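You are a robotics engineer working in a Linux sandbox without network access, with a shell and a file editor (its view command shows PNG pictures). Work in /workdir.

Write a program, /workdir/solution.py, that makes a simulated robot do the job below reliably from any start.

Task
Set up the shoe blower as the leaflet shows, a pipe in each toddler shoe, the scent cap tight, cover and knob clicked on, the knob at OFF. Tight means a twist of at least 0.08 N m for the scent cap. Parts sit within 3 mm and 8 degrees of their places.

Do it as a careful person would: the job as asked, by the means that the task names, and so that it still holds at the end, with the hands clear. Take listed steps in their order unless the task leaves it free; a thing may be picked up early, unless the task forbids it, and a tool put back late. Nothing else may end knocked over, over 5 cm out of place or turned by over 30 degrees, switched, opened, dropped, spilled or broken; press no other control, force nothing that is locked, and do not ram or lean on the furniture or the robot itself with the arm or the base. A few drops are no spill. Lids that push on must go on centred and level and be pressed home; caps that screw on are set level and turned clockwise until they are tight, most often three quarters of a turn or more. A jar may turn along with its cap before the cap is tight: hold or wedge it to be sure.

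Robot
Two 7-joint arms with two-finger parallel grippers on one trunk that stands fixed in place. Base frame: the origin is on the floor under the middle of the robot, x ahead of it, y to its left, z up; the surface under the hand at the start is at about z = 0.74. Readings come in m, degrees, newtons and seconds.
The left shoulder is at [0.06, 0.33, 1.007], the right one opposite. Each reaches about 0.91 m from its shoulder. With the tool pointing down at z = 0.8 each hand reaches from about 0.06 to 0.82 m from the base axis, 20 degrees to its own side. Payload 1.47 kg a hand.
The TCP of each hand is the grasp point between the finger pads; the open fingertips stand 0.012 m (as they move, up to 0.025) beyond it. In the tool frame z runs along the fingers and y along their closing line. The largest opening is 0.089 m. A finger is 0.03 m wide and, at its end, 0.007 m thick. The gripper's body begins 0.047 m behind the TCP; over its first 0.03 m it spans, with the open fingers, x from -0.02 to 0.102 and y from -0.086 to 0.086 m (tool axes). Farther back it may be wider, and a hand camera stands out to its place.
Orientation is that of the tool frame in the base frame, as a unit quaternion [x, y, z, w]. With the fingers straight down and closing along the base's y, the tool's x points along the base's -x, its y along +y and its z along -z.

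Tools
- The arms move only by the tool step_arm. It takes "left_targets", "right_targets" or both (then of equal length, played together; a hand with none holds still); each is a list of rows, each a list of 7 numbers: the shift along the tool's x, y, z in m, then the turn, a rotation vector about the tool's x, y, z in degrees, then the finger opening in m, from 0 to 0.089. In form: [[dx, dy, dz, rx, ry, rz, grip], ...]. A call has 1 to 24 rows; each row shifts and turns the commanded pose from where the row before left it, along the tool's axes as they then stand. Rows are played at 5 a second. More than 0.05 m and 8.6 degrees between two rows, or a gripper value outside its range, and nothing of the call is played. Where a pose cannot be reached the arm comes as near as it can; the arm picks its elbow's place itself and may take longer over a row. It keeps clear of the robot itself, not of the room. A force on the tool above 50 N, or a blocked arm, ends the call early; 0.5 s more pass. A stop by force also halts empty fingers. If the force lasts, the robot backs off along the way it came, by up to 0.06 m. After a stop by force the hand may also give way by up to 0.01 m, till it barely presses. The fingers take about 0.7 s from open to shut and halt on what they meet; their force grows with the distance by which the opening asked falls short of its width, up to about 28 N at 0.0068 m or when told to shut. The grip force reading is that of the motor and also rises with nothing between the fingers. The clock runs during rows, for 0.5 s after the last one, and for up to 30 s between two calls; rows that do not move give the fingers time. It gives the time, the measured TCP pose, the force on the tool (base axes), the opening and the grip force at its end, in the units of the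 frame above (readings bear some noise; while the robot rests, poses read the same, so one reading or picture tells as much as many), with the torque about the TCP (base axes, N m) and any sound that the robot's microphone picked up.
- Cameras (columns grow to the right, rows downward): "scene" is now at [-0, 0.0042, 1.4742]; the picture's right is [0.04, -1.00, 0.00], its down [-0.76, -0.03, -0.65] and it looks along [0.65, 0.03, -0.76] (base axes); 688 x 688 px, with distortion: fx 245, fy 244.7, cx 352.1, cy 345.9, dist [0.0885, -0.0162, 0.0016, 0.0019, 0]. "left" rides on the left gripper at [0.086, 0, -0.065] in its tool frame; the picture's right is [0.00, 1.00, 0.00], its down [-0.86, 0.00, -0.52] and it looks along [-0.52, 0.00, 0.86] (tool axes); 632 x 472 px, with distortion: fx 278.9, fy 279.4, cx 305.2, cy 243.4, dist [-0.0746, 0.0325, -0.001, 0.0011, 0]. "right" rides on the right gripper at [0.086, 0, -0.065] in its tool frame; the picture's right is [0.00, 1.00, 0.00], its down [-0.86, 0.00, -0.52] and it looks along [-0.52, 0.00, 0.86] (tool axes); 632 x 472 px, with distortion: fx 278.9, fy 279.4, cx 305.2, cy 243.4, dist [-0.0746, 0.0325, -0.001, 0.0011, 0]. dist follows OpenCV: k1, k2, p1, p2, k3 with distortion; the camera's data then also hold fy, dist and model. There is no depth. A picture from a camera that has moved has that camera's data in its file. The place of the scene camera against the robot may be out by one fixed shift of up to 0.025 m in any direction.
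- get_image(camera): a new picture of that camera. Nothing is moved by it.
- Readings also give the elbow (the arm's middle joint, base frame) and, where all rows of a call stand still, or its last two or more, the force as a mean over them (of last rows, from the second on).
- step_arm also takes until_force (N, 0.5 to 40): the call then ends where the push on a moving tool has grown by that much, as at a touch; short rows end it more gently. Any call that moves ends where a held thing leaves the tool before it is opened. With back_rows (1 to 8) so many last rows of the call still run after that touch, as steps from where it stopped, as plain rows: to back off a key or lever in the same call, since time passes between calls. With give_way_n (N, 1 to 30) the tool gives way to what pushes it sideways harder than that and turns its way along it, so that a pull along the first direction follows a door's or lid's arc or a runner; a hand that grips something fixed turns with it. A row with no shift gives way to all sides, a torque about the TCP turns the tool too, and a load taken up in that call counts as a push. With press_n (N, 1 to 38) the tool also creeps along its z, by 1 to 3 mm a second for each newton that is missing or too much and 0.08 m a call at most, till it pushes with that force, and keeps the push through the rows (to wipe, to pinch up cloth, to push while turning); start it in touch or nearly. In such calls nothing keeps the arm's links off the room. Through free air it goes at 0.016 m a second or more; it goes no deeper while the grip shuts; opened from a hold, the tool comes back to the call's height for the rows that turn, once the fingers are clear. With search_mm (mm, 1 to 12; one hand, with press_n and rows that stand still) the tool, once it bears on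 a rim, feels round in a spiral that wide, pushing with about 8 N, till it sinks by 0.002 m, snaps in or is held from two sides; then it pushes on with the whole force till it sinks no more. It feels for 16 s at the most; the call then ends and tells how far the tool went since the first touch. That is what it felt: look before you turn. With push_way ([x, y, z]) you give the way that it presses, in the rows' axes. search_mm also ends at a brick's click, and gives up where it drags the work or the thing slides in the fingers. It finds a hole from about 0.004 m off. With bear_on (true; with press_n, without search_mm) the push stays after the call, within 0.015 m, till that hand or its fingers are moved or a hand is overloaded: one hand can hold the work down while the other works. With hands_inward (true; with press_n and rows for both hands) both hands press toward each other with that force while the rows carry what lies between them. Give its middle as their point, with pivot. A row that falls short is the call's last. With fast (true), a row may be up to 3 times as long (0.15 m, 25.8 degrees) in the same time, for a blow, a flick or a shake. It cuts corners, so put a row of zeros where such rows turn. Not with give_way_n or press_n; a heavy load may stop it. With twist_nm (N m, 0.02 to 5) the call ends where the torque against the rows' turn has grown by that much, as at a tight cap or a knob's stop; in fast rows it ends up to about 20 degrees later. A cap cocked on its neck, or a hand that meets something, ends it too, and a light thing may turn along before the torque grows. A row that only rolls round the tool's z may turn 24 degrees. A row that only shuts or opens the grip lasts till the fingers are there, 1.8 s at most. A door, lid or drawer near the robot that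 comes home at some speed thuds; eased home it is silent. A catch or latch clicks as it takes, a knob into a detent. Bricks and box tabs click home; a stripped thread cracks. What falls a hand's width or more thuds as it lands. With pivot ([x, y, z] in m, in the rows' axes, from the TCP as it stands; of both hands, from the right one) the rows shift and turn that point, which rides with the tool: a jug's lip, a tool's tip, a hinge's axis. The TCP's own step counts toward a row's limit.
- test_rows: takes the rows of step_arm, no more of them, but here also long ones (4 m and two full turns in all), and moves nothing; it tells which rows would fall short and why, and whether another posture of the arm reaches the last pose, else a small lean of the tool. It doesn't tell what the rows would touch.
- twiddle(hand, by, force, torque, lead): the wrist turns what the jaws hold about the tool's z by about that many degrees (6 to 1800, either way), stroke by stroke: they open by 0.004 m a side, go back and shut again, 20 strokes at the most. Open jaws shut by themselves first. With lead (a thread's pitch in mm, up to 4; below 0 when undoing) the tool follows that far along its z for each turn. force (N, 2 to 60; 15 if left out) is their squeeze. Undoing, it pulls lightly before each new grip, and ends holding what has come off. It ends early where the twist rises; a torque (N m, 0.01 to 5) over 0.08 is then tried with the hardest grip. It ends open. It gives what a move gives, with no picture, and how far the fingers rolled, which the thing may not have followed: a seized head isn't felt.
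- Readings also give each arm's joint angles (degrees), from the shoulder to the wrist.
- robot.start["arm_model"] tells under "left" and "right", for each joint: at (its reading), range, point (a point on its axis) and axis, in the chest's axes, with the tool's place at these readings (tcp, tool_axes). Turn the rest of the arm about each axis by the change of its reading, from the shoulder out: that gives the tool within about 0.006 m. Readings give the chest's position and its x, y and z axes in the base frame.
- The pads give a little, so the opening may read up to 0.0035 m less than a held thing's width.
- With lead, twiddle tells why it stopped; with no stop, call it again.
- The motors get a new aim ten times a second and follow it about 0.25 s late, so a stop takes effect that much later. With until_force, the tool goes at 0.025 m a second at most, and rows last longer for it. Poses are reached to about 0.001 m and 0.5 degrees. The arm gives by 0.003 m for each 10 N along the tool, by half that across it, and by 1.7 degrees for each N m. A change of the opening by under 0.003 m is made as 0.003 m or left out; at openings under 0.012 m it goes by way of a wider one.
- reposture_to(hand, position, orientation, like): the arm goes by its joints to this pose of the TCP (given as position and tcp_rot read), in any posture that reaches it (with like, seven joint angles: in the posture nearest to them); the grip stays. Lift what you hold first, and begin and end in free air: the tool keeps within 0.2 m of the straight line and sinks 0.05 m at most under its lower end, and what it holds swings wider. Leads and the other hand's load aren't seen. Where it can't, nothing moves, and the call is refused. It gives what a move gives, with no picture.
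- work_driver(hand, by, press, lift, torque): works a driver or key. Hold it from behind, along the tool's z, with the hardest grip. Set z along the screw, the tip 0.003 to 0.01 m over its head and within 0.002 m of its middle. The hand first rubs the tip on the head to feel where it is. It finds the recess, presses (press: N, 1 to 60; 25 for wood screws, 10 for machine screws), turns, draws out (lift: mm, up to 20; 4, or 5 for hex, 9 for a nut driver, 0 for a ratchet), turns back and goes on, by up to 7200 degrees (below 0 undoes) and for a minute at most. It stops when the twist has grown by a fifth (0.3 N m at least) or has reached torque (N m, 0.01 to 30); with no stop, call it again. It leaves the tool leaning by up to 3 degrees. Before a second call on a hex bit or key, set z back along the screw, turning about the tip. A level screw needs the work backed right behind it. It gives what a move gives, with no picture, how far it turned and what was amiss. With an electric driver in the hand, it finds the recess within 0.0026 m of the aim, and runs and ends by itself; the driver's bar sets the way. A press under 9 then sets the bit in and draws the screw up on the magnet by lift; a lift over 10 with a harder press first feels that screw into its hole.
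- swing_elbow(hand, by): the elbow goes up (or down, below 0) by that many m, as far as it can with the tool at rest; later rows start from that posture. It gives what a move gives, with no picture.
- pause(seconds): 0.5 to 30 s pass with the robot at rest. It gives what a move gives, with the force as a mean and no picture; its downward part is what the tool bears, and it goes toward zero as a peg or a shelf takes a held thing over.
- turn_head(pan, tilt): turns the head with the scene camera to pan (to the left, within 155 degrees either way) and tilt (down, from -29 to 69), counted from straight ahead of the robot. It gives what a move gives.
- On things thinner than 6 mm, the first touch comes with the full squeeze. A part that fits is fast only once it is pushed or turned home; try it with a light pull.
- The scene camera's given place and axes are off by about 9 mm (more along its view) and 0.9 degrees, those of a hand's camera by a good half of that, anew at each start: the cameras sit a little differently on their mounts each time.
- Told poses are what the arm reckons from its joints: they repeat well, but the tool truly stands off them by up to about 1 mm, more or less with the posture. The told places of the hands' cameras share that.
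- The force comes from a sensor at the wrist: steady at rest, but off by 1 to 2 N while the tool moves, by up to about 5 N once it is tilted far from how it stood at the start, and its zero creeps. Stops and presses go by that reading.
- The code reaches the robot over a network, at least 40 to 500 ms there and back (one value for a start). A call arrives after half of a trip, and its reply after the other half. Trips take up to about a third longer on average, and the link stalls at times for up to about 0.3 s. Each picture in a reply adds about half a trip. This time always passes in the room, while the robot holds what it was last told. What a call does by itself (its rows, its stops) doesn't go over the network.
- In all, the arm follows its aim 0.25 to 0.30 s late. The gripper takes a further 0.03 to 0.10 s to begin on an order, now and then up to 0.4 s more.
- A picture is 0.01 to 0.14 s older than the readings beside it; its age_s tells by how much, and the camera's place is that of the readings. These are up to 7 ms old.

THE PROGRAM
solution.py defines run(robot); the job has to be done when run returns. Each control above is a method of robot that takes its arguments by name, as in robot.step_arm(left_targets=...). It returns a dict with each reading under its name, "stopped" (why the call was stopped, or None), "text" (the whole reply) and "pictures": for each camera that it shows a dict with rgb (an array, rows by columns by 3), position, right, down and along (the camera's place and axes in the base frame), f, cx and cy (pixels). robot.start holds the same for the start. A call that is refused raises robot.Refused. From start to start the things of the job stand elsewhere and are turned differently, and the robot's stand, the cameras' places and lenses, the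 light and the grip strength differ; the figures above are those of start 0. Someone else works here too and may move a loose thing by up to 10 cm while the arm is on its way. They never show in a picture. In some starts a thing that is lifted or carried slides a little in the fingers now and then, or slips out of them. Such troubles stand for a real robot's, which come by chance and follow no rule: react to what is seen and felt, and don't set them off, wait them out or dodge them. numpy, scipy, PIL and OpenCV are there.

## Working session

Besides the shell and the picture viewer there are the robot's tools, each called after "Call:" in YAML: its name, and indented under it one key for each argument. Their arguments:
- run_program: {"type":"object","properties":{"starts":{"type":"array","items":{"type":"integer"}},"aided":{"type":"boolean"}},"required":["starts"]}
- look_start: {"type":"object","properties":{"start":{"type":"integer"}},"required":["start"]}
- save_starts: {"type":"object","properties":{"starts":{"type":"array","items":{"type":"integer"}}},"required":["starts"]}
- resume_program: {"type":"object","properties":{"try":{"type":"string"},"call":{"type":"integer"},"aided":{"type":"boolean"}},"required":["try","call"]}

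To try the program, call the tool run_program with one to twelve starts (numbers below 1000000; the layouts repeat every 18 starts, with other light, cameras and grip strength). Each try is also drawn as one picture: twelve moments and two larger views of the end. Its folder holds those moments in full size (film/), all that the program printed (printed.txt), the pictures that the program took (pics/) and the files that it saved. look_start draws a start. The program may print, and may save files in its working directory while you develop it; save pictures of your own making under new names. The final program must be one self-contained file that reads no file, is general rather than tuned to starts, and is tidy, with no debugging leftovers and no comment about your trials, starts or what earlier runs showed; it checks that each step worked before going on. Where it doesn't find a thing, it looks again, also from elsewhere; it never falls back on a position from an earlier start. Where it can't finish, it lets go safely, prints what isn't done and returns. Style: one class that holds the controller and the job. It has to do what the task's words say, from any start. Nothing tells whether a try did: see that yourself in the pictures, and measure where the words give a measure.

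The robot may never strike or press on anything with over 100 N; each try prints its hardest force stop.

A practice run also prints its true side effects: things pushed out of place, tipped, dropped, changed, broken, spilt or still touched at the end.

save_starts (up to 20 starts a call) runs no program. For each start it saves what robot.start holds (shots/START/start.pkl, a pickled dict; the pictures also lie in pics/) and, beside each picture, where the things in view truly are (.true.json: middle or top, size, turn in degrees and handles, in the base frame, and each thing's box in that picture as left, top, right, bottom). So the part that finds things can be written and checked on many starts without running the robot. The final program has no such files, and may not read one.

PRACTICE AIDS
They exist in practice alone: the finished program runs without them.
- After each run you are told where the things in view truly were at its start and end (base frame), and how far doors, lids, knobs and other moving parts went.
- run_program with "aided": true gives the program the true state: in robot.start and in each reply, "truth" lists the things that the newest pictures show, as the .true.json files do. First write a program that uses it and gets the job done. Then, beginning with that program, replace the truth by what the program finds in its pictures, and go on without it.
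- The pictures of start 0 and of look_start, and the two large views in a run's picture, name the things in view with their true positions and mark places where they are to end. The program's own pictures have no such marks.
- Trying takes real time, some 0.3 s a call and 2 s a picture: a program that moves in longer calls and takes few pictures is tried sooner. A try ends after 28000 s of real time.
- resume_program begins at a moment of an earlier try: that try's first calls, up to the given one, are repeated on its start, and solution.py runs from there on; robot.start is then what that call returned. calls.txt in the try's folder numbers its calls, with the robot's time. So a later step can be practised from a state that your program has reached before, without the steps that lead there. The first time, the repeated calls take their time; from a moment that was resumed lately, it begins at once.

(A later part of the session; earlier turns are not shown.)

```bash
cd /workdir && cat runs/026_start4/short.txt
```

```text
begin        ([0.621, 0.019, 0.829], -90.0, 1, [0.787, 0.87]) ([0.662, 0.018, 0.81], -82.0, 0, [0.785, 0.835]) [-1.0, -0.9, 8.9]
 level       ([0.62, 0.018, 0.829], -90.0, 0, [0.788, 0.87]) ([0.662, 0.018, 0.81], -82.0, 0, [0.785, 0.835]) [1.5, 1.9, 1.2]
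 held        ([0.62, 0.018, 0.829], -90.0, 0, [0.788, 0.87]) ([0.662, 0.018, 0.81], -82.0, 0, [0.785, 0.835]) [1.5, 1.7, 1.2]
plain        ([0.619, 0.017, 0.825], -89.0, 9, [0.775, 0.874]) ([0.661, 0.018, 0.811], -82.0, 4, [0.785, 0.837]) [0.0, 0.0, 0.2]
 later       ([0.619, 0.017, 0.825], -89.0, 9, [0.775, 0.874]) ([0.661, 0.018, 0.811], -82.0, 4, [0.785, 0.837]) [-0.2, -0.1, 0.3]
 level       ([0.62, 0.018, 0.828], -90.0, 1, [0.787, 0.87]) ([0.662, 0.018, 0.81], -83.0, 1, [0.785, 0.835]) [-0.3, 0.3, 0.6]
 back        ([0.624, 0.018, 0.835], -90.0, 7, [0.788, 0.882]) ([0.663, 0.018, 0.811], -83.0, 3, [0.785, 0.837]) [-0.5, -0.1, 3.2]
 held        ([0.62, 0.018, 0.828], -90.0, 1, [0.786, 0.87]) ([0.662, 0.018, 0.81], -83.0, 1, [0.785, 0.835]) [-0.3, -0.2, 2.9]
rock back    ([0.619, 0.019, 0.825], -90.0, 9, [0.776, 0.873]) ([0.661, 0.019, 0.811], -84.0, 4, [0.785, 0.837]) [-0.2, 0.1, 0.4]
 later       ([0.619, 0.019, 0.825], -90.0, 9, [0.776, 0.873]) ([0.661, 0.019, 0.811], -84.0, 4, [0.785, 0.837]) [-0.2, 0.1, 0.4]
 level       ([0.62, 0.019, 0.829], -90.0, 0, [0.788, 0.87]) ([0.662, 0.019, 0.81], -83.0, 0, [0.785, 0.835]) [-0.2, 0.0, 0.3]
 held        ([0.623, 0.019, 0.836], -90.0, 8, [0.788, 0.884]) ([0.663, 0.019, 0.811], -83.0, 3, [0.785, 0.837]) [0.1, 0.0, 2.5]
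stay back 8  ([0.619, 0.019, 0.824], -91.0, 9, [0.775, 0.874]) ([0.661, 0.019, 0.811], -83.0, 4, [0.785, 0.837]) [0.0, 0.2, 0.1]
 later       ([0.619, 0.019, 0.824], -91.0, 9, [0.775, 0.874]) ([0.661, 0.019, 0.811], -83.0, 4, [0.785, 0.837]) [0.1, 0.1, 0.1]
 level       ([0.62, 0.018, 0.829], -90.0, 1, [0.787, 0.87]) ([0.662, 0.018, 0.81], -83.0, 1, [0.785, 0.835]) [-0.1, 0.4, 0.4]
 held        ([0.621, 0.018, 0.832], -90.0, 3, [0.788, 0.876]) ([0.662, 0.018, 0.81], -84.0, 0, [0.785, 0.835]) [0.0, -0.1, 0.6]
stay back 4  ([0.619, 0.018, 0.825], -89.0, 9, [0.775, 0.874]) ([0.661, 0.019, 0.811], -83.0, 4, [0.785, 0.837]) [-0.1, 0.2, -0.1]
 later       ([0.619, 0.018, 0.825], -89.0, 9, [0.775, 0.874]) ([0.661, 0.019, 0.811], -83.0, 4, [0.785, 0.837]) [-0.1, 0.1, 0.2]
 level       ([0.62, 0.018, 0.829], -90.0, 1, [0.787, 0.87]) ([0.662, 0.018, 0.81], -84.0, 0, [0.785, 0.835]) [-0.2, 0.5, 0.4]
 held        ([0.622, 0.018, 0.83], -90.0, 1, [0.788, 0.871]) ([0.662, 0.018, 0.81], -84.0, 0, [0.785, 0.835]) [-0.2, 0.3, -0.1]
+x 1.5       ([0.619, 0.019, 0.824], -90.0, 9, [0.775, 0.874]) ([0.661, 0.019, 0.811], -84.0, 4, [0.785, 0.837]) [-0.3, 0.2, 0.1]
 later       ([0.619, 0.019, 0.824], -90.0, 9, [0.775, 0.874]) ([0.661, 0.019, 0.811], -84.0, 4, [0.785, 0.837]) [-0.2, 0.2, 0.3]
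 level       ([0.62, 0.018, 0.829], -90.0, 1, [0.787, 0.87]) ([0.662, 0.018, 0.81], -84.0, 1, [0.785, 0.836]) [0.2, 0.3, 0.4]
 held        ([0.624, 0.018, 0.83], -90.0, 1, [0.789, 0.872]) ([0.663, 0.018, 0.811], -85.0, 4, [0.785, 0.837]) [-1.7, 1.0, -0.5]
+x 4         ([0.619, 0.019, 0.824], -90.0, 9, [0.775, 0.874]) ([0.661, 0.018, 0.811], -84.0, 4, [0.785, 0.837]) [-0.1, 0.0, 0.0]
 later       ([0.619, 0.019, 0.824], -90.0, 9, [0.775, 0.874]) ([0.661, 0.018, 0.811], -84.0, 4, [0.785, 0.837]) [0.0, -0.1, 0.1]
 level       ([0.62, 0.018, 0.829], -90.0, 2, [0.787, 0.87]) ([0.662, 0.018, 0.81], -85.0, 1, [0.785, 0.836]) [0.0, 0.3, 0.2]
 back        ([0.624, 0.018, 0.833], -90.0, 5, [0.788, 0.878]) ([0.663, 0.018, 0.811], -86.0, 3, [0.785, 0.837]) [-2.4, -0.1, 2.4]
 held        ([0.621, 0.018, 0.829], -90.0, 2, [0.787, 0.871]) ([0.662, 0.018, 0.81], -85.0, 0, [0.785, 0.835]) [-0.1, 0.1, 0.1]
low pivot    ([0.619, 0.018, 0.824], -89.0, 9, [0.775, 0.874]) ([0.661, 0.019, 0.811], -83.0, 4, [0.785, 0.837]) [0.0, 0.0, 0.3]
 later       ([0.619, 0.018, 0.824], -89.0, 9, [0.775, 0.874]) ([0.661, 0.019, 0.811], -83.0, 4, [0.785, 0.837]) [-0.2, 0.2, 0.1]
 level       ([0.62, 0.018, 0.828], -90.0, 1, [0.786, 0.87]) ([0.662, 0.018, 0.81], -83.0, 1, [0.785, 0.835]) [0.0, -0.1, 0.0]
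 held        ([0.62, 0.021, 0.829], -90.0, 1, [0.787, 0.871]) ([0.662, 0.019, 0.811], -84.0, 4, [0.785, 0.837]) [0.4, -2.1, 0.4]
sideways     ([0.619, 0.02, 0.824], -92.0, 10, [0.774, 0.874]) ([0.661, 0.019, 0.811], -84.0, 4, [0.785, 0.837]) [0.0, -0.2, 0.2]
 later       ([0.619, 0.019, 0.825], -91.0, 9, [0.775, 0.874]) ([0.661, 0.018, 0.811], -84.0, 4, [0.785, 0.837]) [0.2, -0.1, 0.1]
```

```bash
cd /workdir && cp dev/final1.py solution.py && cmp solution.py dev/final1.py && echo restored
```

```text
restored
```

Call:
run_program:
  starts: [120,121,122,123,124,125]

```text
start 120: the program ran to its end; ended at 1420 s after 729 calls; force stops 0; side effects: none; picture: runs/027_start120/film.png
truly, at the start (base frame, m): riser tube middle [0.597, -0.186, 0.773], turned -167.0 degrees; air pipe middle [0.709, -0.204, 0.789], turned -89.0 degrees; riser tube middle [0.603, -0.263, 0.773], turned -90.0 degrees; air pipe middle [0.768, -0.242, 0.769], turned -73.0 degrees; riser tube middle [0.57, -0.323, 0.773], turned -158.0 degrees; air pipe middle [0.709, -0.321, 0.789], turned -90.0 degrees; riser tube middle [0.603, -0.379, 0.773], turned -90.0 degrees; air pipe middle [0.709, -0.379, 0.789], turned -90.0 degrees; air filter middle [0.518, -0.373, 0.77], turned -90.0 degrees; scent cartridge middle [0.54, -0.205, 0.769], turned -90.0 degrees; red toddler shoe middle [0.462, 0.42, 0.778], turned -144.0 degrees; red toddler shoe middle [0.673, 0.498, 0.778], turned 95.0 degrees; blue toddler shoe middle [0.589, 0.417, 0.778], turned -91.0 degrees; blue toddler shoe middle [0.821, 0.455, 0.777], turned 169.0 degrees; filter cover middle [0.48, -0.342, 0.762], turned -90.0 degrees; scent cap middle [0.457, -0.214, 0.763], turned -143.0 degrees
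truly, at the end (base frame, m): riser tube middle [0.661, 0.218, 0.81], turned 180.0 degrees; air pipe middle [0.709, -0.204, 0.789], turned -89.0 degrees; riser tube middle [0.603, -0.263, 0.773], turned -90.0 degrees; air pipe middle [0.768, -0.242, 0.769], turned -73.0 degrees; riser tube middle [0.615, -0.119, 0.761], turned -179.0 degrees; air pipe middle [0.709, -0.321, 0.789], turned -90.0 degrees; riser tube middle [0.603, -0.379, 0.773], turned -90.0 degrees; air pipe middle [0.709, -0.379, 0.789], turned -90.0 degrees; red toddler shoe middle [0.462, 0.42, 0.778], turned -144.0 degrees; red toddler shoe middle [0.673, 0.498, 0.778], turned 95.0 degrees; blue toddler shoe middle [0.589, 0.417, 0.778], turned -91.0 degrees; blue toddler shoe middle [0.821, 0.455, 0.777], turned 169.0 degrees; filter cover middle [0.724, 0.193, 0.819], turned -90.0 degrees; scent cap middle [0.724, 0.048, 0.816], turned 152.0 degrees; timer knob middle [0.724, -0.072, 0.796], turned -90.0 degrees; draining board middle [0.634, 0.415, 0.744], turned -88.0 degrees
riser: it slipped out of the fingers
riser: no grasp brings it to its place
riser: no grasp brings it to its place
riser: no grasp brings it to its place
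riser: no grasp brings it to its place
riser: no grasp brings it to its place
riser: no grasp brings it to its place
riser: no grasp brings it to its place
riser: no grasp brings it to its place
riser: no grasp brings it to its place
riser: no grasp brings it to its place
riser: no grasp brings it to its place
riser: no grasp brings it to its place
riser: no grasp brings it to its place
riser: no grasp brings it to its place
riser: no grasp brings it to its place
riser: no grasp brings it to its place
riser: no grasp brings it to its place
riser: no grasp brings it to its place
riser: no grasp brings it to its place
Stopped: the riser didn't get to its place
Not done: riser, riser, riser, red shoe, blue shoe, red shoe, blue shoe, pipe, pipe, pipe, pipe

start 121: the program ran to its end; ended at 1512 s after 1150 calls; force stops 0; side effects: none; picture: runs/027_start121/film.png
truly, at the start (base frame, m): riser tube middle [0.603, -0.155, 0.773], turned -90.0 degrees; air pipe middle [0.742, -0.116, 0.77], turned -59.0 degrees; riser tube middle [0.603, -0.213, 0.773], turned -90.0 degrees; air pipe middle [0.709, -0.213, 0.789], turned -90.0 degrees; riser tube middle [0.603, -0.271, 0.773], turned -90.0 degrees; air pipe middle [0.709, -0.271, 0.789], turned -90.0 degrees; riser tube middle [0.603, -0.329, 0.773], turned -90.0 degrees; air pipe middle [0.668, -0.354, 0.757], turned 68.0 degrees; air filter middle [0.543, -0.292, 0.77], turned -90.0 degrees; scent cartridge middle [0.517, -0.156, 0.769], turned -167.0 degrees; red toddler shoe middle [0.447, 0.455, 0.778], turned -106.0 degrees; red toddler shoe middle [0.665, 0.47, 0.778], turned -93.0 degrees; blue toddler shoe middle [0.576, 0.48, 0.778], turned -94.0 degrees; blue toddler shoe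 middle [0.8, 0.484, 0.778], turned 8.0 degrees; filter cover middle [0.36, -0.284, 0.754], turned -19.0 degrees; scent cap middle [0.451, -0.18, 0.763], turned 64.0 degrees
truly, at the end (base frame, m): riser tube middle [0.66, 0.268, 0.811], turned -121.0 degrees; air pipe middle [0.618, 0.063, 0.824], turned -90.0 degrees; riser tube middle [0.66, 0.173, 0.811], turned -90.0 degrees; air pipe middle [0.618, 0.173, 0.824], turned -90.0 degrees; riser tube middle [0.661, -0.032, 0.811], turned -68.0 degrees; air pipe middle [0.618, 0.267, 0.824], turned -89.0 degrees; riser tube middle [0.661, 0.063, 0.811], turned -121.0 degrees; air pipe middle [0.619, -0.031, 0.825], turned -91.0 degrees; red toddler shoe middle [0.538, 0.268, 0.776], turned 180.0 degrees; red toddler shoe middle [0.539, 0.173, 0.776], turned 180.0 degrees; blue toddler shoe middle [0.538, -0.032, 0.776], turned 180.0 degrees; blue toddler shoe middle [0.538, 0.063, 0.776], turned -180.0 degrees; filter cover middle [0.724, 0.243, 0.819], turned 90.0 degrees; scent cap middle [0.724, 0.098, 0.816], turned 37.0 degrees; timer knob middle [0.724, -0.022, 0.796], turned -89.0 degrees; folded grey shorts middle [0.374, -0.678, 0.764], turned -89.0 degrees
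cover: the fingers didn't close on it as they should
The shoe blower is set up.

start 122: the program ran to its end; ended at 1753 s after 1297 calls; force stops 0; side effects: none; picture: runs/027_start122/film.png
truly, at the start (base frame, m): riser tube middle [0.603, -0.205, 0.773], turned -90.0 degrees; air pipe middle [0.709, -0.205, 0.789], turned -90.0 degrees; riser tube middle [0.603, -0.263, 0.773], turned -90.0 degrees; air pipe middle [0.709, -0.263, 0.789], turned -90.0 degrees; riser tube middle [0.603, -0.321, 0.773], turned -90.0 degrees; air pipe middle [0.709, -0.321, 0.789], turned -90.0 degrees; riser tube middle [0.603, -0.379, 0.773], turned -90.0 degrees; air pipe middle [0.776, -0.405, 0.753], turned 77.0 degrees; air filter middle [0.543, -0.342, 0.77], turned -90.0 degrees; scent cartridge middle [0.514, -0.153, 0.756], turned 128.0 degrees; red toddler shoe middle [0.458, 0.414, 0.778], turned 10.0 degrees; red toddler shoe middle [0.675, 0.402, 0.778], turned -92.0 degrees; blue toddler shoe middle [0.585, 0.41, 0.778], turned -93.0 degrees; blue toddler shoe middle [0.798, 0.422, 0.778], turned -3.0 degrees; filter cover middle [0.352, -0.35, 0.754], turned -140.0 degrees; scent cap middle [0.455, -0.204, 0.763], turned 82.0 degrees
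truly, at the end (base frame, m): riser tube middle [0.66, 0.218, 0.811], turned -125.0 degrees; air pipe middle [0.618, 0.012, 0.824], turned -89.0 degrees; riser tube middle [0.66, -0.082, 0.811], turned -92.0 degrees; air pipe middle [0.618, 0.123, 0.824], turned -90.0 degrees; riser tube middle [0.661, 0.013, 0.811], turned -62.0 degrees; air pipe middle [0.618, 0.217, 0.824], turned -89.0 degrees; riser tube middle [0.661, 0.123, 0.811], turned -155.0 degrees; air pipe middle [0.618, -0.081, 0.824], turned -92.0 degrees; red toddler shoe middle [0.538, 0.219, 0.776], turned -180.0 degrees; red toddler shoe middle [0.537, 0.123, 0.776], turned 180.0 degrees; blue toddler shoe middle [0.538, -0.082, 0.776], turned -180.0 degrees; blue toddler shoe middle [0.539, 0.014, 0.776], turned 180.0 degrees; filter cover middle [0.724, 0.193, 0.819], turned -90.0 degrees; scent cap middle [0.724, 0.048, 0.816], turned 57.0 degrees; timer knob middle [0.724, -0.072, 0.796], turned -88.0 degrees; draining board middle [0.63, 0.406, 0.744], turned -90.0 degrees
pipe: it has moved
The shoe blower is set up.

start 123: the program ran to its end; ended at 1539 s after 1204 calls; force stops 0; side effects: none; picture: runs/027_start123/film.png
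truly, at the start (base frame, m): riser tube middle [0.603, -0.205, 0.773], turned -90.0 degrees; air pipe middle [0.709, -0.205, 0.789], turned -90.0 degrees; riser tube middle [0.603, -0.263, 0.773], turned -90.0 degrees; air pipe middle [0.709, -0.263, 0.789], turned -90.0 degrees; riser tube middle [0.603, -0.321, 0.773], turned -90.0 degrees; air pipe middle [0.709, -0.321, 0.789], turned -90.0 degrees; riser tube middle [0.509, -0.384, 0.773], turned 76.0 degrees; air pipe middle [0.747, -0.453, 0.754], turned 37.0 degrees; air filter middle [0.563, -0.362, 0.77], turned -90.0 degrees; scent cartridge middle [0.54, -0.205, 0.769], turned -90.0 degrees; red toddler shoe middle [0.495, 0.402, 0.778], turned -86.0 degrees; red toddler shoe middle [0.675, 0.402, 0.778], turned -92.0 degrees; blue toddler shoe middle [0.585, 0.41, 0.778], turned -93.0 degrees; blue toddler shoe middle [0.799, 0.475, 0.778], turned -145.0 degrees; filter cover middle [0.44, -0.321, 0.761], turned 115.0 degrees; scent cap middle [0.483, -0.222, 0.763], turned -156.0 degrees
truly, at the end (base frame, m): riser tube middle [0.661, 0.218, 0.811], turned -135.0 degrees; air pipe middle [0.619, 0.013, 0.825], turned -89.0 degrees; riser tube middle [0.661, -0.081, 0.811], turned -85.0 degrees; air pipe middle [0.618, 0.122, 0.824], turned -89.0 degrees; riser tube middle [0.661, 0.013, 0.811], turned -73.0 degrees; air pipe middle [0.619, 0.219, 0.825], turned -91.0 degrees; riser tube middle [0.661, 0.123, 0.811], turned -6.0 degrees; air pipe middle [0.619, -0.081, 0.824], turned -90.0 degrees; red toddler shoe middle [0.538, 0.219, 0.776], turned -179.0 degrees; red toddler shoe middle [0.539, 0.123, 0.776], turned -180.0 degrees; blue toddler shoe middle [0.538, -0.081, 0.776], turned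 180.0 degrees; blue toddler shoe middle [0.538, 0.012, 0.776], turned -179.0 degrees; filter cover middle [0.724, 0.193, 0.819], turned 90.0 degrees; scent cap middle [0.724, 0.048, 0.816], turned 142.0 degrees; timer knob middle [0.724, -0.072, 0.796], turned -90.0 degrees; draining board middle [0.63, 0.406, 0.744], turned -90.0 degrees
pipe: it slipped out of the fingers
The shoe blower is set up.

start 124: the program ran to its end; ended at 1415 s after 1060 calls; force stops 0; side effects: none; picture: runs/027_start124/film.png
truly, at the start (base frame, m): riser tube middle [0.603, -0.205, 0.773], turned -90.0 degrees; air pipe middle [0.709, -0.205, 0.789], turned -90.0 degrees; riser tube middle [0.603, -0.263, 0.773], turned -90.0 degrees; air pipe middle [0.709, -0.263, 0.789], turned -90.0 degrees; riser tube middle [0.595, -0.326, 0.773], turned -30.0 degrees; air pipe middle [0.709, -0.321, 0.789], turned -90.0 degrees; riser tube middle [0.603, -0.379, 0.773], turned -90.0 degrees; air pipe middle [0.709, -0.379, 0.789], turned -90.0 degrees; air filter middle [0.543, -0.342, 0.77], turned -90.0 degrees; scent cartridge middle [0.539, -0.186, 0.769], turned -67.0 degrees; red toddler shoe middle [0.502, 0.409, 0.778], turned -85.0 degrees; red toddler shoe middle [0.682, 0.412, 0.778], turned -91.0 degrees; blue toddler shoe middle [0.592, 0.419, 0.778], turned -92.0 degrees; blue toddler shoe middle [0.798, 0.417, 0.778], turned 77.0 degrees; filter cover middle [0.48, -0.342, 0.762], turned -90.0 degrees; scent cap middle [0.473, -0.211, 0.763], turned -73.0 degrees
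truly, at the end (base frame, m): riser tube middle [0.661, 0.218, 0.811], turned -128.0 degrees; air pipe middle [0.619, -0.081, 0.824], turned -90.0 degrees; riser tube middle [0.661, 0.013, 0.811], turned -68.0 degrees; air pipe middle [0.619, 0.013, 0.825], turned -90.0 degrees; riser tube middle [0.661, 0.123, 0.811], turned -66.0 degrees; air pipe middle [0.619, 0.123, 0.825], turned -90.0 degrees; riser tube middle [0.661, -0.081, 0.811], turned -82.0 degrees; air pipe middle [0.619, 0.218, 0.825], turned -90.0 degrees; red toddler shoe middle [0.539, 0.218, 0.776], turned 180.0 degrees; red toddler shoe middle [0.539, 0.123, 0.776], turned -180.0 degrees; blue toddler shoe middle [0.538, -0.082, 0.776], turned -180.0 degrees; blue toddler shoe middle [0.538, 0.014, 0.776], turned 179.0 degrees; filter cover middle [0.724, 0.193, 0.819], turned -90.0 degrees; scent cap middle [0.724, 0.048, 0.816], turned -140.0 degrees; timer knob middle [0.724, -0.072, 0.796], turned -87.0 degrees; draining board middle [0.637, 0.415, 0.744], turned -89.0 degrees
The shoe blower is set up.

start 125: the program ran to its end; ended at 2066 s after 1414 calls; force stops 0; side effects: none; picture: runs/027_start125/film.png
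truly, at the start (base frame, m): riser tube middle [0.603, -0.205, 0.773], turned -90.0 degrees; air pipe middle [0.709, -0.205, 0.789], turned -90.0 degrees; riser tube middle [0.603, -0.263, 0.773], turned -90.0 degrees; air pipe middle [0.709, -0.263, 0.789], turned -90.0 degrees; riser tube middle [0.603, -0.321, 0.773], turned -90.0 degrees; air pipe middle [0.709, -0.321, 0.789], turned -90.0 degrees; riser tube middle [0.603, -0.379, 0.773], turned -90.0 degrees; air pipe middle [0.709, -0.379, 0.789], turned -90.0 degrees; air filter middle [0.543, -0.342, 0.77], turned -90.0 degrees; scent cartridge middle [0.514, -0.184, 0.769], turned 40.0 degrees; red toddler shoe middle [0.45, 0.401, 0.778], turned -114.0 degrees; red toddler shoe middle [0.672, 0.408, 0.778], turned -94.0 degrees; blue toddler shoe middle [0.582, 0.42, 0.778], turned -95.0 degrees; blue toddler shoe middle [0.813, 0.472, 0.778], turned 132.0 degrees; filter cover middle [0.273, -0.302, 0.754], turned -102.0 degrees; scent cap middle [0.442, -0.251, 0.761], turned 82.0 degrees
truly, at the end (base frame, m): riser tube middle [0.66, 0.013, 0.811], turned 143.0 degrees; air pipe middle [0.618, -0.082, 0.825], turned -90.0 degrees; riser tube middle [0.66, 0.218, 0.811], turned -58.0 degrees; air pipe middle [0.618, 0.012, 0.824], turned -89.0 degrees; riser tube middle [0.66, -0.082, 0.811], turned -94.0 degrees; air pipe middle [0.619, 0.124, 0.825], turned -91.0 degrees; riser tube middle [0.661, 0.123, 0.811], turned -105.0 degrees; air pipe middle [0.618, 0.22, 0.824], turned -92.0 degrees; red toddler shoe middle [0.539, 0.123, 0.776], turned 180.0 degrees; red toddler shoe middle [0.538, 0.218, 0.776], turned 180.0 degrees; blue toddler shoe middle [0.54, -0.082, 0.776], turned -180.0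 degrees; blue toddler shoe middle [0.54, 0.015, 0.776], turned 178.0 degrees; filter cover middle [0.724, 0.193, 0.819], turned -90.0 degrees; scent cap middle [0.724, 0.048, 0.816], turned -17.0 degrees; timer knob middle [0.724, -0.072, 0.796], turned -91.0 degrees; draining board middle [0.627, 0.413, 0.744], turned -92.0 degrees
riser: the fingers met something
riser: the fingers met something
riser: the fingers met something
riser: the fingers met something
riser: the fingers met something
riser: the fingers met something
riser: the fingers met something
riser: the fingers met something
riser: the fingers met something
riser: the fingers met something
riser: it isn't where it was
The shoe blower is set up.
```

```bash
cd /workdir && wc -l dev/p*.py dev/dbg.py && cat dev/p5_plan.py
```

```text
   100 dev/p0_head.py
    56 dev/p1_kin.py
   110 dev/p2_mesh.py
   397 dev/p3_vision.py
   202 dev/p4_things.py
   230 dev/p5_plan.py
   823 dev/p6_job.py
   115 dev/dbg.py
  2033 total

# ---------------------------------------------------------------- grasps

PITCHES = (-40, -30, -20, -10, 0, 10, 20, 30)
ROUND = spin(2, np.arange(0, 360, 15))
HALF_TURN = spin(2, [0, 180])
STAND_OFF, HOVER = 0.07, 0.04


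def pinch(frame, width, flaw, pitch=0.0, slide=0.0, depth=0.0, spare=12):
    """A grasp across the frame's y axis, with finger tips that end so deep beyond its origin."""
    pose = frame @ hand_at((0, 0, 0), 0, pitch) @ shift(-slide * MM, 0, depth * MM - reach_of(width * MM))
    return Record(pose=pose, width=width * MM, opening=min((width + spare) * MM, OPEN), flaw=flaw + (pitch / 40) ** 2)


def upright_pinches(width, low, slide, pitches=PITCHES, frames=(np.eye(4),)):
    """Grasps about a part's z axis whose lowest corner is at a given height; slide moves that corner toward the axis."""
    sines = np.sin(np.radians(pitches))
    return [pinch(frame @ shift(0, 0, (low + (15 - slide * abs(sine)) * abs(sine)) * MM), width, 0, pitch, slide * sine)
            for frame in frames for pitch, sine in zip(pitches, sines)]


def lying_pinches(width, places=(0, 12, -12), frames=(np.eye(4),)):
    """Grasps that come from beside a part's z axis, for one that lies in a tight place."""
    return [pinch(frame @ shift(0, 0, z * MM), width, -2, pitch, depth=5, spare=8)
            for frame, z, pitch in product(frames, places, (-90, -80))]


def shoe_pinches():
    """Grasps across a shoe, and from sole to collar for one that lies on its side."""
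    across = [pinch(shift(x * MM, 0, 0.026) @ spin(2, heading) @ spin(0, roll),
                    44, flaw + (roll / 14) ** 2, pitch, depth=10, spare=20)
              for (x, flaw), heading, roll, pitch in product(
                  ((-20, 0), (-45, 1.5), (5, 1)), (0, 180), (-38, -27, -14, 0, 14, 27, 38), (-45, -30, -15, 0, 15, 30))]
    return across + [pinch(shift(-0.03, 0, 0.027) @ spin(2, heading) @ spin(0, roll), 54, 0, pitch, depth=6, spare=22)
                     for heading, roll, pitch in product((0, 180), (-90, 90), (-30, -15, 0, 15))]


def pipe_pinches():
    rolls = [(roll, 9 - abs(roll) / 15) for roll in range(-90, 91, 15)]
    bar = [pinch(shift(x * MM, 0, 0) @ spin(2, heading) @ spin(0, roll),
                 21, flaw + (heading == 0) + (roll / 45) ** 2, pitch, depth=depth)
           for (x, flaw), heading, (roll, depth), pitch in product(((-28, 0), (-55, 1)), (0, 180), rolls, (-30, -15, 0, 15))]
    leg = [pinch(shift(-0.085, 0, -0.036) @ spin(2, heading), 21, 1.5, pitch, slide=-3 * np.sign(pitch))
           for heading, pitch in product((90, -90), (-75, -65, -55, 55, 65))]
    return bar + leg


def around_z(stance, step=30, period=360):
    return list(spin(2, np.arange(0, period, step)) @ stance)


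def grounded(kind, stances):
    return [shift(0, 0, -apply(stance, kind.hull)[:, 2].min()) @ stance for stance in stances]


def teach(kind, grasps, twins, stances, give=0.0):
    """Gives a kind its grasps, its symmetries, the poses in which it can be set down, and its give in a grip."""
    kind.grasps, kind.twins, kind.stances, kind.give = grasps, np.array(twins), grounded(kind, stances), give


UPRIGHT, LYING, END_FOR_END = np.eye(4), spin(1, 90), spin(0, [0, 180])
ACROSS, EITHER_END = (spin(2, 90),), np.concatenate(END_FOR_END[:, None] @ ROUND)
teach(CARTRIDGE, upright_pinches(23.6, 6.5, 14) + upright_pinches(23.6, -16, -3, (-50, -60, -70)) + lying_pinches(23.6),
      EITHER_END, [UPRIGHT] + around_z(LYING, 60, 180))
teach(RISER, upright_pinches(30, 0, 10) + upright_pinches(30, -14, 0, (-50, -60, -70)) + lying_pinches(30),
      EITHER_END, [UPRIGHT] + around_z(LYING, 60, 180))
teach(FILTER, upright_pinches(13.6, 7, 0, frames=ACROSS) + upright_pinches(79.8, 7, 10)
      + upright_pinches(79.8, -17, -3.5, (-58, -62)) + lying_pinches(44.8, frames=spin(0, [90, -90])),
      np.concatenate(END_FOR_END[:, None] @ HALF_TURN), around_z(UPRIGHT, 30, 180) + around_z(LYING, 60, 180))
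teach(KNOB, upright_pinches(31, -6.5, 14, frames=ROUND) + upright_pinches(31, -7, 4, (-52, -58), EITHER_END[::2])
      + lying_pinches(31, [0], EITHER_END[::2]), [np.eye(4)], around_z(UPRIGHT) + around_z(LYING))
teach(CAP, upright_pinches(40, -7, 10) + upright_pinches(40, -11, 0, (-52, -60), END_FOR_END)
      + lying_pinches(40, [0], END_FOR_END), ROUND, [UPRIGHT] + around_z(LYING))
teach(COVER, upright_pinches(27.8, -4, 0, frames=ACROSS)
      + upright_pinches(27.8, -9, 0, (-45, -55), spin(1, [0, 180]) @ ACROSS[0])
      + upright_pinches(29, -9, 0, (-45, -55), LYING @ spin(2, [90, -90])),
      HALF_TURN, around_z(UPRIGHT, 30, 180) + around_z(spin(0, 90)))
teach(PIPE, pipe_pinches(), [np.eye(4)],
      [pose for side in (90, -90) for pose in around_z(spin(0, side) @ shift(0.04, 0, 0.02), 45)])
for shoe in SHOES:
    teach(shoe, shoe_pinches(), [np.eye(4)], around_z(UPRIGHT, 45), give=0.13)
TIPPED = grounded(RED_SHOE, around_z(spin(0, 40), 45) + around_z(spin(0, -40), 45))


# ---------------------------------------------------------------- room to move

BEHIND_FINGERS = np.array([((75, -25, -100), (110, 25, -62)), ((-58, -25, -120), (-33, 25, -83))])
CORNERS = np.array(list(product((0, 1), repeat=3)))
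DETOURS = [(0.0, ()),
           *product((0.0, 0.04, 0.09, 0.16), ((0.5,), (0.15, 0.85), (0.0, 0.5, 1.0), (0.0, 0.25, 0.5, 0.75, 1.0)))]
LEAFLET = apply(shift(0.116, 0, 0.114) @ spin(1, 30), lattice([0], range(-210, 211, 10), range(0, 330, 10)) * MM)
FURNITURE = np.r_[LEAFLET, block((114, -234, 0), (290, 234, 112), spacing=8 * MM).skin,
                  lattice(range(-212, -28, 8), range(-212, 213, 8), [6]) * MM]
WALLS = np.array([(-1, 0, 0, 0.35), (0, -1, 0, 0.595)])
TRUNK = lattice([0], [0], np.arange(0.7, 1.55, 0.02))


def scene_of(things):
    """Points on everything that the hands must keep clear of; the finger tips may brush the mat and the tray."""
    points = np.concatenate([TRUNK] + [
        apply(thing.pose, np.r_[thing.kind.mesh.skin, FURNITURE] if thing.kind is BLOWER else thing.kind.mesh.skin[::3])
        for thing in things])
    walls = np.reshape([WALLS @ inverse(thing.pose) for thing in things if thing.kind is BLOWER], (-1, 4))
    points[points[:, 2] < TABLE + 9 * MM, 2] -= 3 * MM
    return Record(points=points, tree=cKDTree(points), walls=walls)


def wall_clearance(points, scene):
    return np.min(points @ scene.walls[:, :3].T + scene.walls[:, 3], -1, initial=np.inf)


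def clearances(tools, opening, scene, floor=TABLE, far=0.03):
    """For each tool pose, how far each box of the gripper stays from the scene and from the floor."""
    boxes = np.r_[hand_blocks(opening), BEHIND_FINGERS] * MM
    corners = apply(tools, (boxes[:, :1] + CORNERS * (boxes[:, 1:] - boxes[:, :1])).reshape(-1, 3))
    points = scene.points[np.all((scene.points > corners.min((0, 1)) - far) & (scene.points < corners.max((0, 1)) + far), 1)]
    floors = np.where(boxes[:, 1, 2] > reach_of(opening) - 0.02, floor - 3 * MM, TABLE + 0.01)
    least = np.minimum(corners[..., 2] - np.repeat(floors, 8), wall_clearance(corners, scene))
    least = least.reshape(len(tools), -1, 8).min(-1, initial=far)
    local = apply(inverse(tools).astype(np.float32), points.astype(np.float32))
    which, index = np.nonzero(np.all((local > boxes.min((0, 1)) - far) & (local < boxes.max((0, 1)) + far), -1))
    local = local[which, index]
    for box, (low, high) in enumerate(boxes):
        np.minimum.at(least[:, box], which, np.linalg.norm(np.maximum(np.maximum(low - local, local - high), 0), axis=1))
    return least


def arm_clearance(chain, scene):
    """How far the arm's links stay from the scene and the table."""
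    links = np.diff(chain[..., 1:, :], axis=-2)
    points = np.concatenate([chain[..., 1:-1, :] + share * links for share in (0, 0.33, 0.67)], -2)
    rooms = [scene.tree.query(points, distance_upper_bound=0.15)[0], points[..., 2] - TABLE, wall_clearance(points, scene)]
    return np.min(rooms, (0, -1)) - 0.05


def strains(hand, tools, scene):
    """The least strain with which an arm reaches each tool pose."""
    joints, strain = postures(hand, tools, 8.0)
    best, strain = joints[np.arange(len(tools)), strain.argmin(1)], strain.min(1)
    usable = np.isfinite(strain)
    strain[usable] += np.where(arm_clearance(forward(hand, best[usable])[1], scene) > 0.012, 0, np.inf)
    return strain


def efforts(tools, opening, scene, floor=TABLE, hands=HANDS):
    """For each hand, how hard it is to come to each tool pose, work there and leave; infinite where it can't."""
    effort = np.tile(np.where(tools[:, 2, 2] < -0.1, 0.0, np.inf), (len(hands), 1))
    for poses, weight in ((tools, 3.0), (shift(0, 0, 1.5 * HOVER) @ tools, 0.0), (tools @ shift(0, 0, -STAND_OFF), 0.0)):
        for row, hand in zip(effort, hands):
            index = np.flatnonzero(np.isfinite(row))
            row[index] += strains(hand, poses[index], scene) / 3 if len(index) else 0
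        index = np.flatnonzero(np.isfinite(effort.min(0)))
        for some in np.array_split(index, len(index) // 40 + 1) if len(index) else ():
            room = clearances(poses[some], opening, scene, floor, 0.01)
            effort[:, some] += np.where(room.min(1) > 1.5 * MM, weight * np.sum((1 - room / 0.01) ** 2, 1), np.inf)
    return effort


def grasp_efforts(kind, pose, scene):
    """The efforts of a part's grasps at one pose, by hand, twin and grasp."""
    tools = pose @ kind.twins[:, None] @ np.array([grasp.pose for grasp in kind.grasps])
    openings = np.array([grasp.opening for grasp in kind.grasps])
    floor = np.clip(apply(pose, kind.hull)[:, 2].min(), TABLE, TABLE + 8 * MM)
    effort = np.full((2,) + tools.shape[:2], np.inf)
    for opening in np.unique(openings):
        chosen = np.broadcast_to(openings == opening, tools.shape[:2])
        effort[:, chosen] = efforts(tools[chosen], opening, scene, floor)
    return effort


def first_carry(thing, goals, stations, scene):
    """The first carry of the cheapest way to bring a part to one of its goals, setting it down at stations if need be."""
    kind, carry = thing.kind, 3.0 + np.array([grasp.flaw for grasp in thing.kind.grasps])
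    here, there = grasp_efforts(kind, thing.pose, scene), [grasp_efforts(kind, goal.pose, scene) for goal in goals]
    places, onward = goals, np.array([goal.flaw for goal in goals])
    if np.min(here.min(1) + np.min(there, 2) + carry) > 7.5:
        places, there = goals + stations, there + [grasp_efforts(kind, station.pose, scene) for station in stations]
        least = np.min(there, 2)
        links = np.min(least[:, None] + least + carry, (2, 3))[len(goals):]
        onward = np.r_[onward, np.full(len(stations), np.inf)]
        for _ in range(2):
            onward[len(goals):] = np.min(links + onward, 1)
    total = here.min(1) + np.min(there, 2) + carry + onward[:, None, None]
    place, side, grasp = np.unravel_index(total.argmin(), total.shape)
    return Record(cost=total.min(), thing=thing, hand=HANDS[side], grasp=kind.grasps[grasp], place=places[place],
                  start=thing.pose @ kind.twins[here[side, :, grasp].argmin()],
                  end=places[place].pose @ kind.twins[there[place][side, :, grasp].argmin()])


def drawn_to(hand, joints, position, way):
    """Joint angles near these that bring the tool to a position and point it roughly along a way."""
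    weights, lever = np.array([1, 1, 1, 1, 0.6, 1, 0.1]), 0.05
    for _ in range(6):
        tools = forward(hand, joints + np.r_[np.zeros((1, 7)), np.diag(weights)])[0]
        places = np.c_[tools[:, :3, 3], lever * tools[:, :3, 2]]
        slopes = (places[1:] - places[0]).T
        step = slopes.T @ np.linalg.solve(slopes @ slopes.T + 1e-6 * np.eye(6), np.r_[position, lever * way] - places[0])
        joints = np.clip(joints + weights * step, LOWEST + 3, HIGHEST - 3)
    return joints


def joint_path(hand, first, last, height, shares):
    """Postures from the first to the last, by way of some that hold the tool so much above the higher end."""
    start, end = forward(hand, [first, last])[0]
    top = max(start[2, 3], end[2, 3])
    level, path = max(top, min(top + height, TABLE + 0.45)), [first]
    for share in shares:
        between = start + share * (end - start)
        path.append(drawn_to(hand, first + share * (last - first), np.r_[between[:2, 3], level], unit(between[:3, 2])))
    return [*path, last]


def is_free(hand, path, opening, load, scene):
    """Whether arm, gripper and load stay clear along a path; near its ends they may be as close as they are there."""
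    pieces = [np.linspace(a, b, int(np.abs(b - a).max() / 3) + 6) for a, b in zip(path, path[1:])]
    for piece in pieces:
        places = forward(hand, piece)[0][:, :3, 3]
        astray = np.linalg.norm(places - np.linspace(places[0], places[-1], len(places)), axis=1)
        if astray.max() > 0.15 or places[:, 2].min() < min(places[0, 2], places[-1, 2]) - 0.035:
            return False
    tools, chain = forward(hand, np.concatenate(pieces))
    rooms = [arm_clearance(chain, scene), clearances(tools, opening, scene).min(1)]
    if len(load):
        points = apply(tools, load)
        rooms.append(np.minimum(scene.tree.query(points, distance_upper_bound=0.03)[0],
                                points[..., 2] - TABLE - 8 * MM).min(1))
    gone = [np.linalg.norm(tools[:, :3, 3] - tools[end, :3, 3], axis=1) for end in (0, -1)]
    return all(np.all(room > np.minimum(0.025, np.minimum(room[0] + 0.2 * gone[0], room[-1] + 0.2 * gone[1]) - 3 * MM))
               for room in rooms)
```

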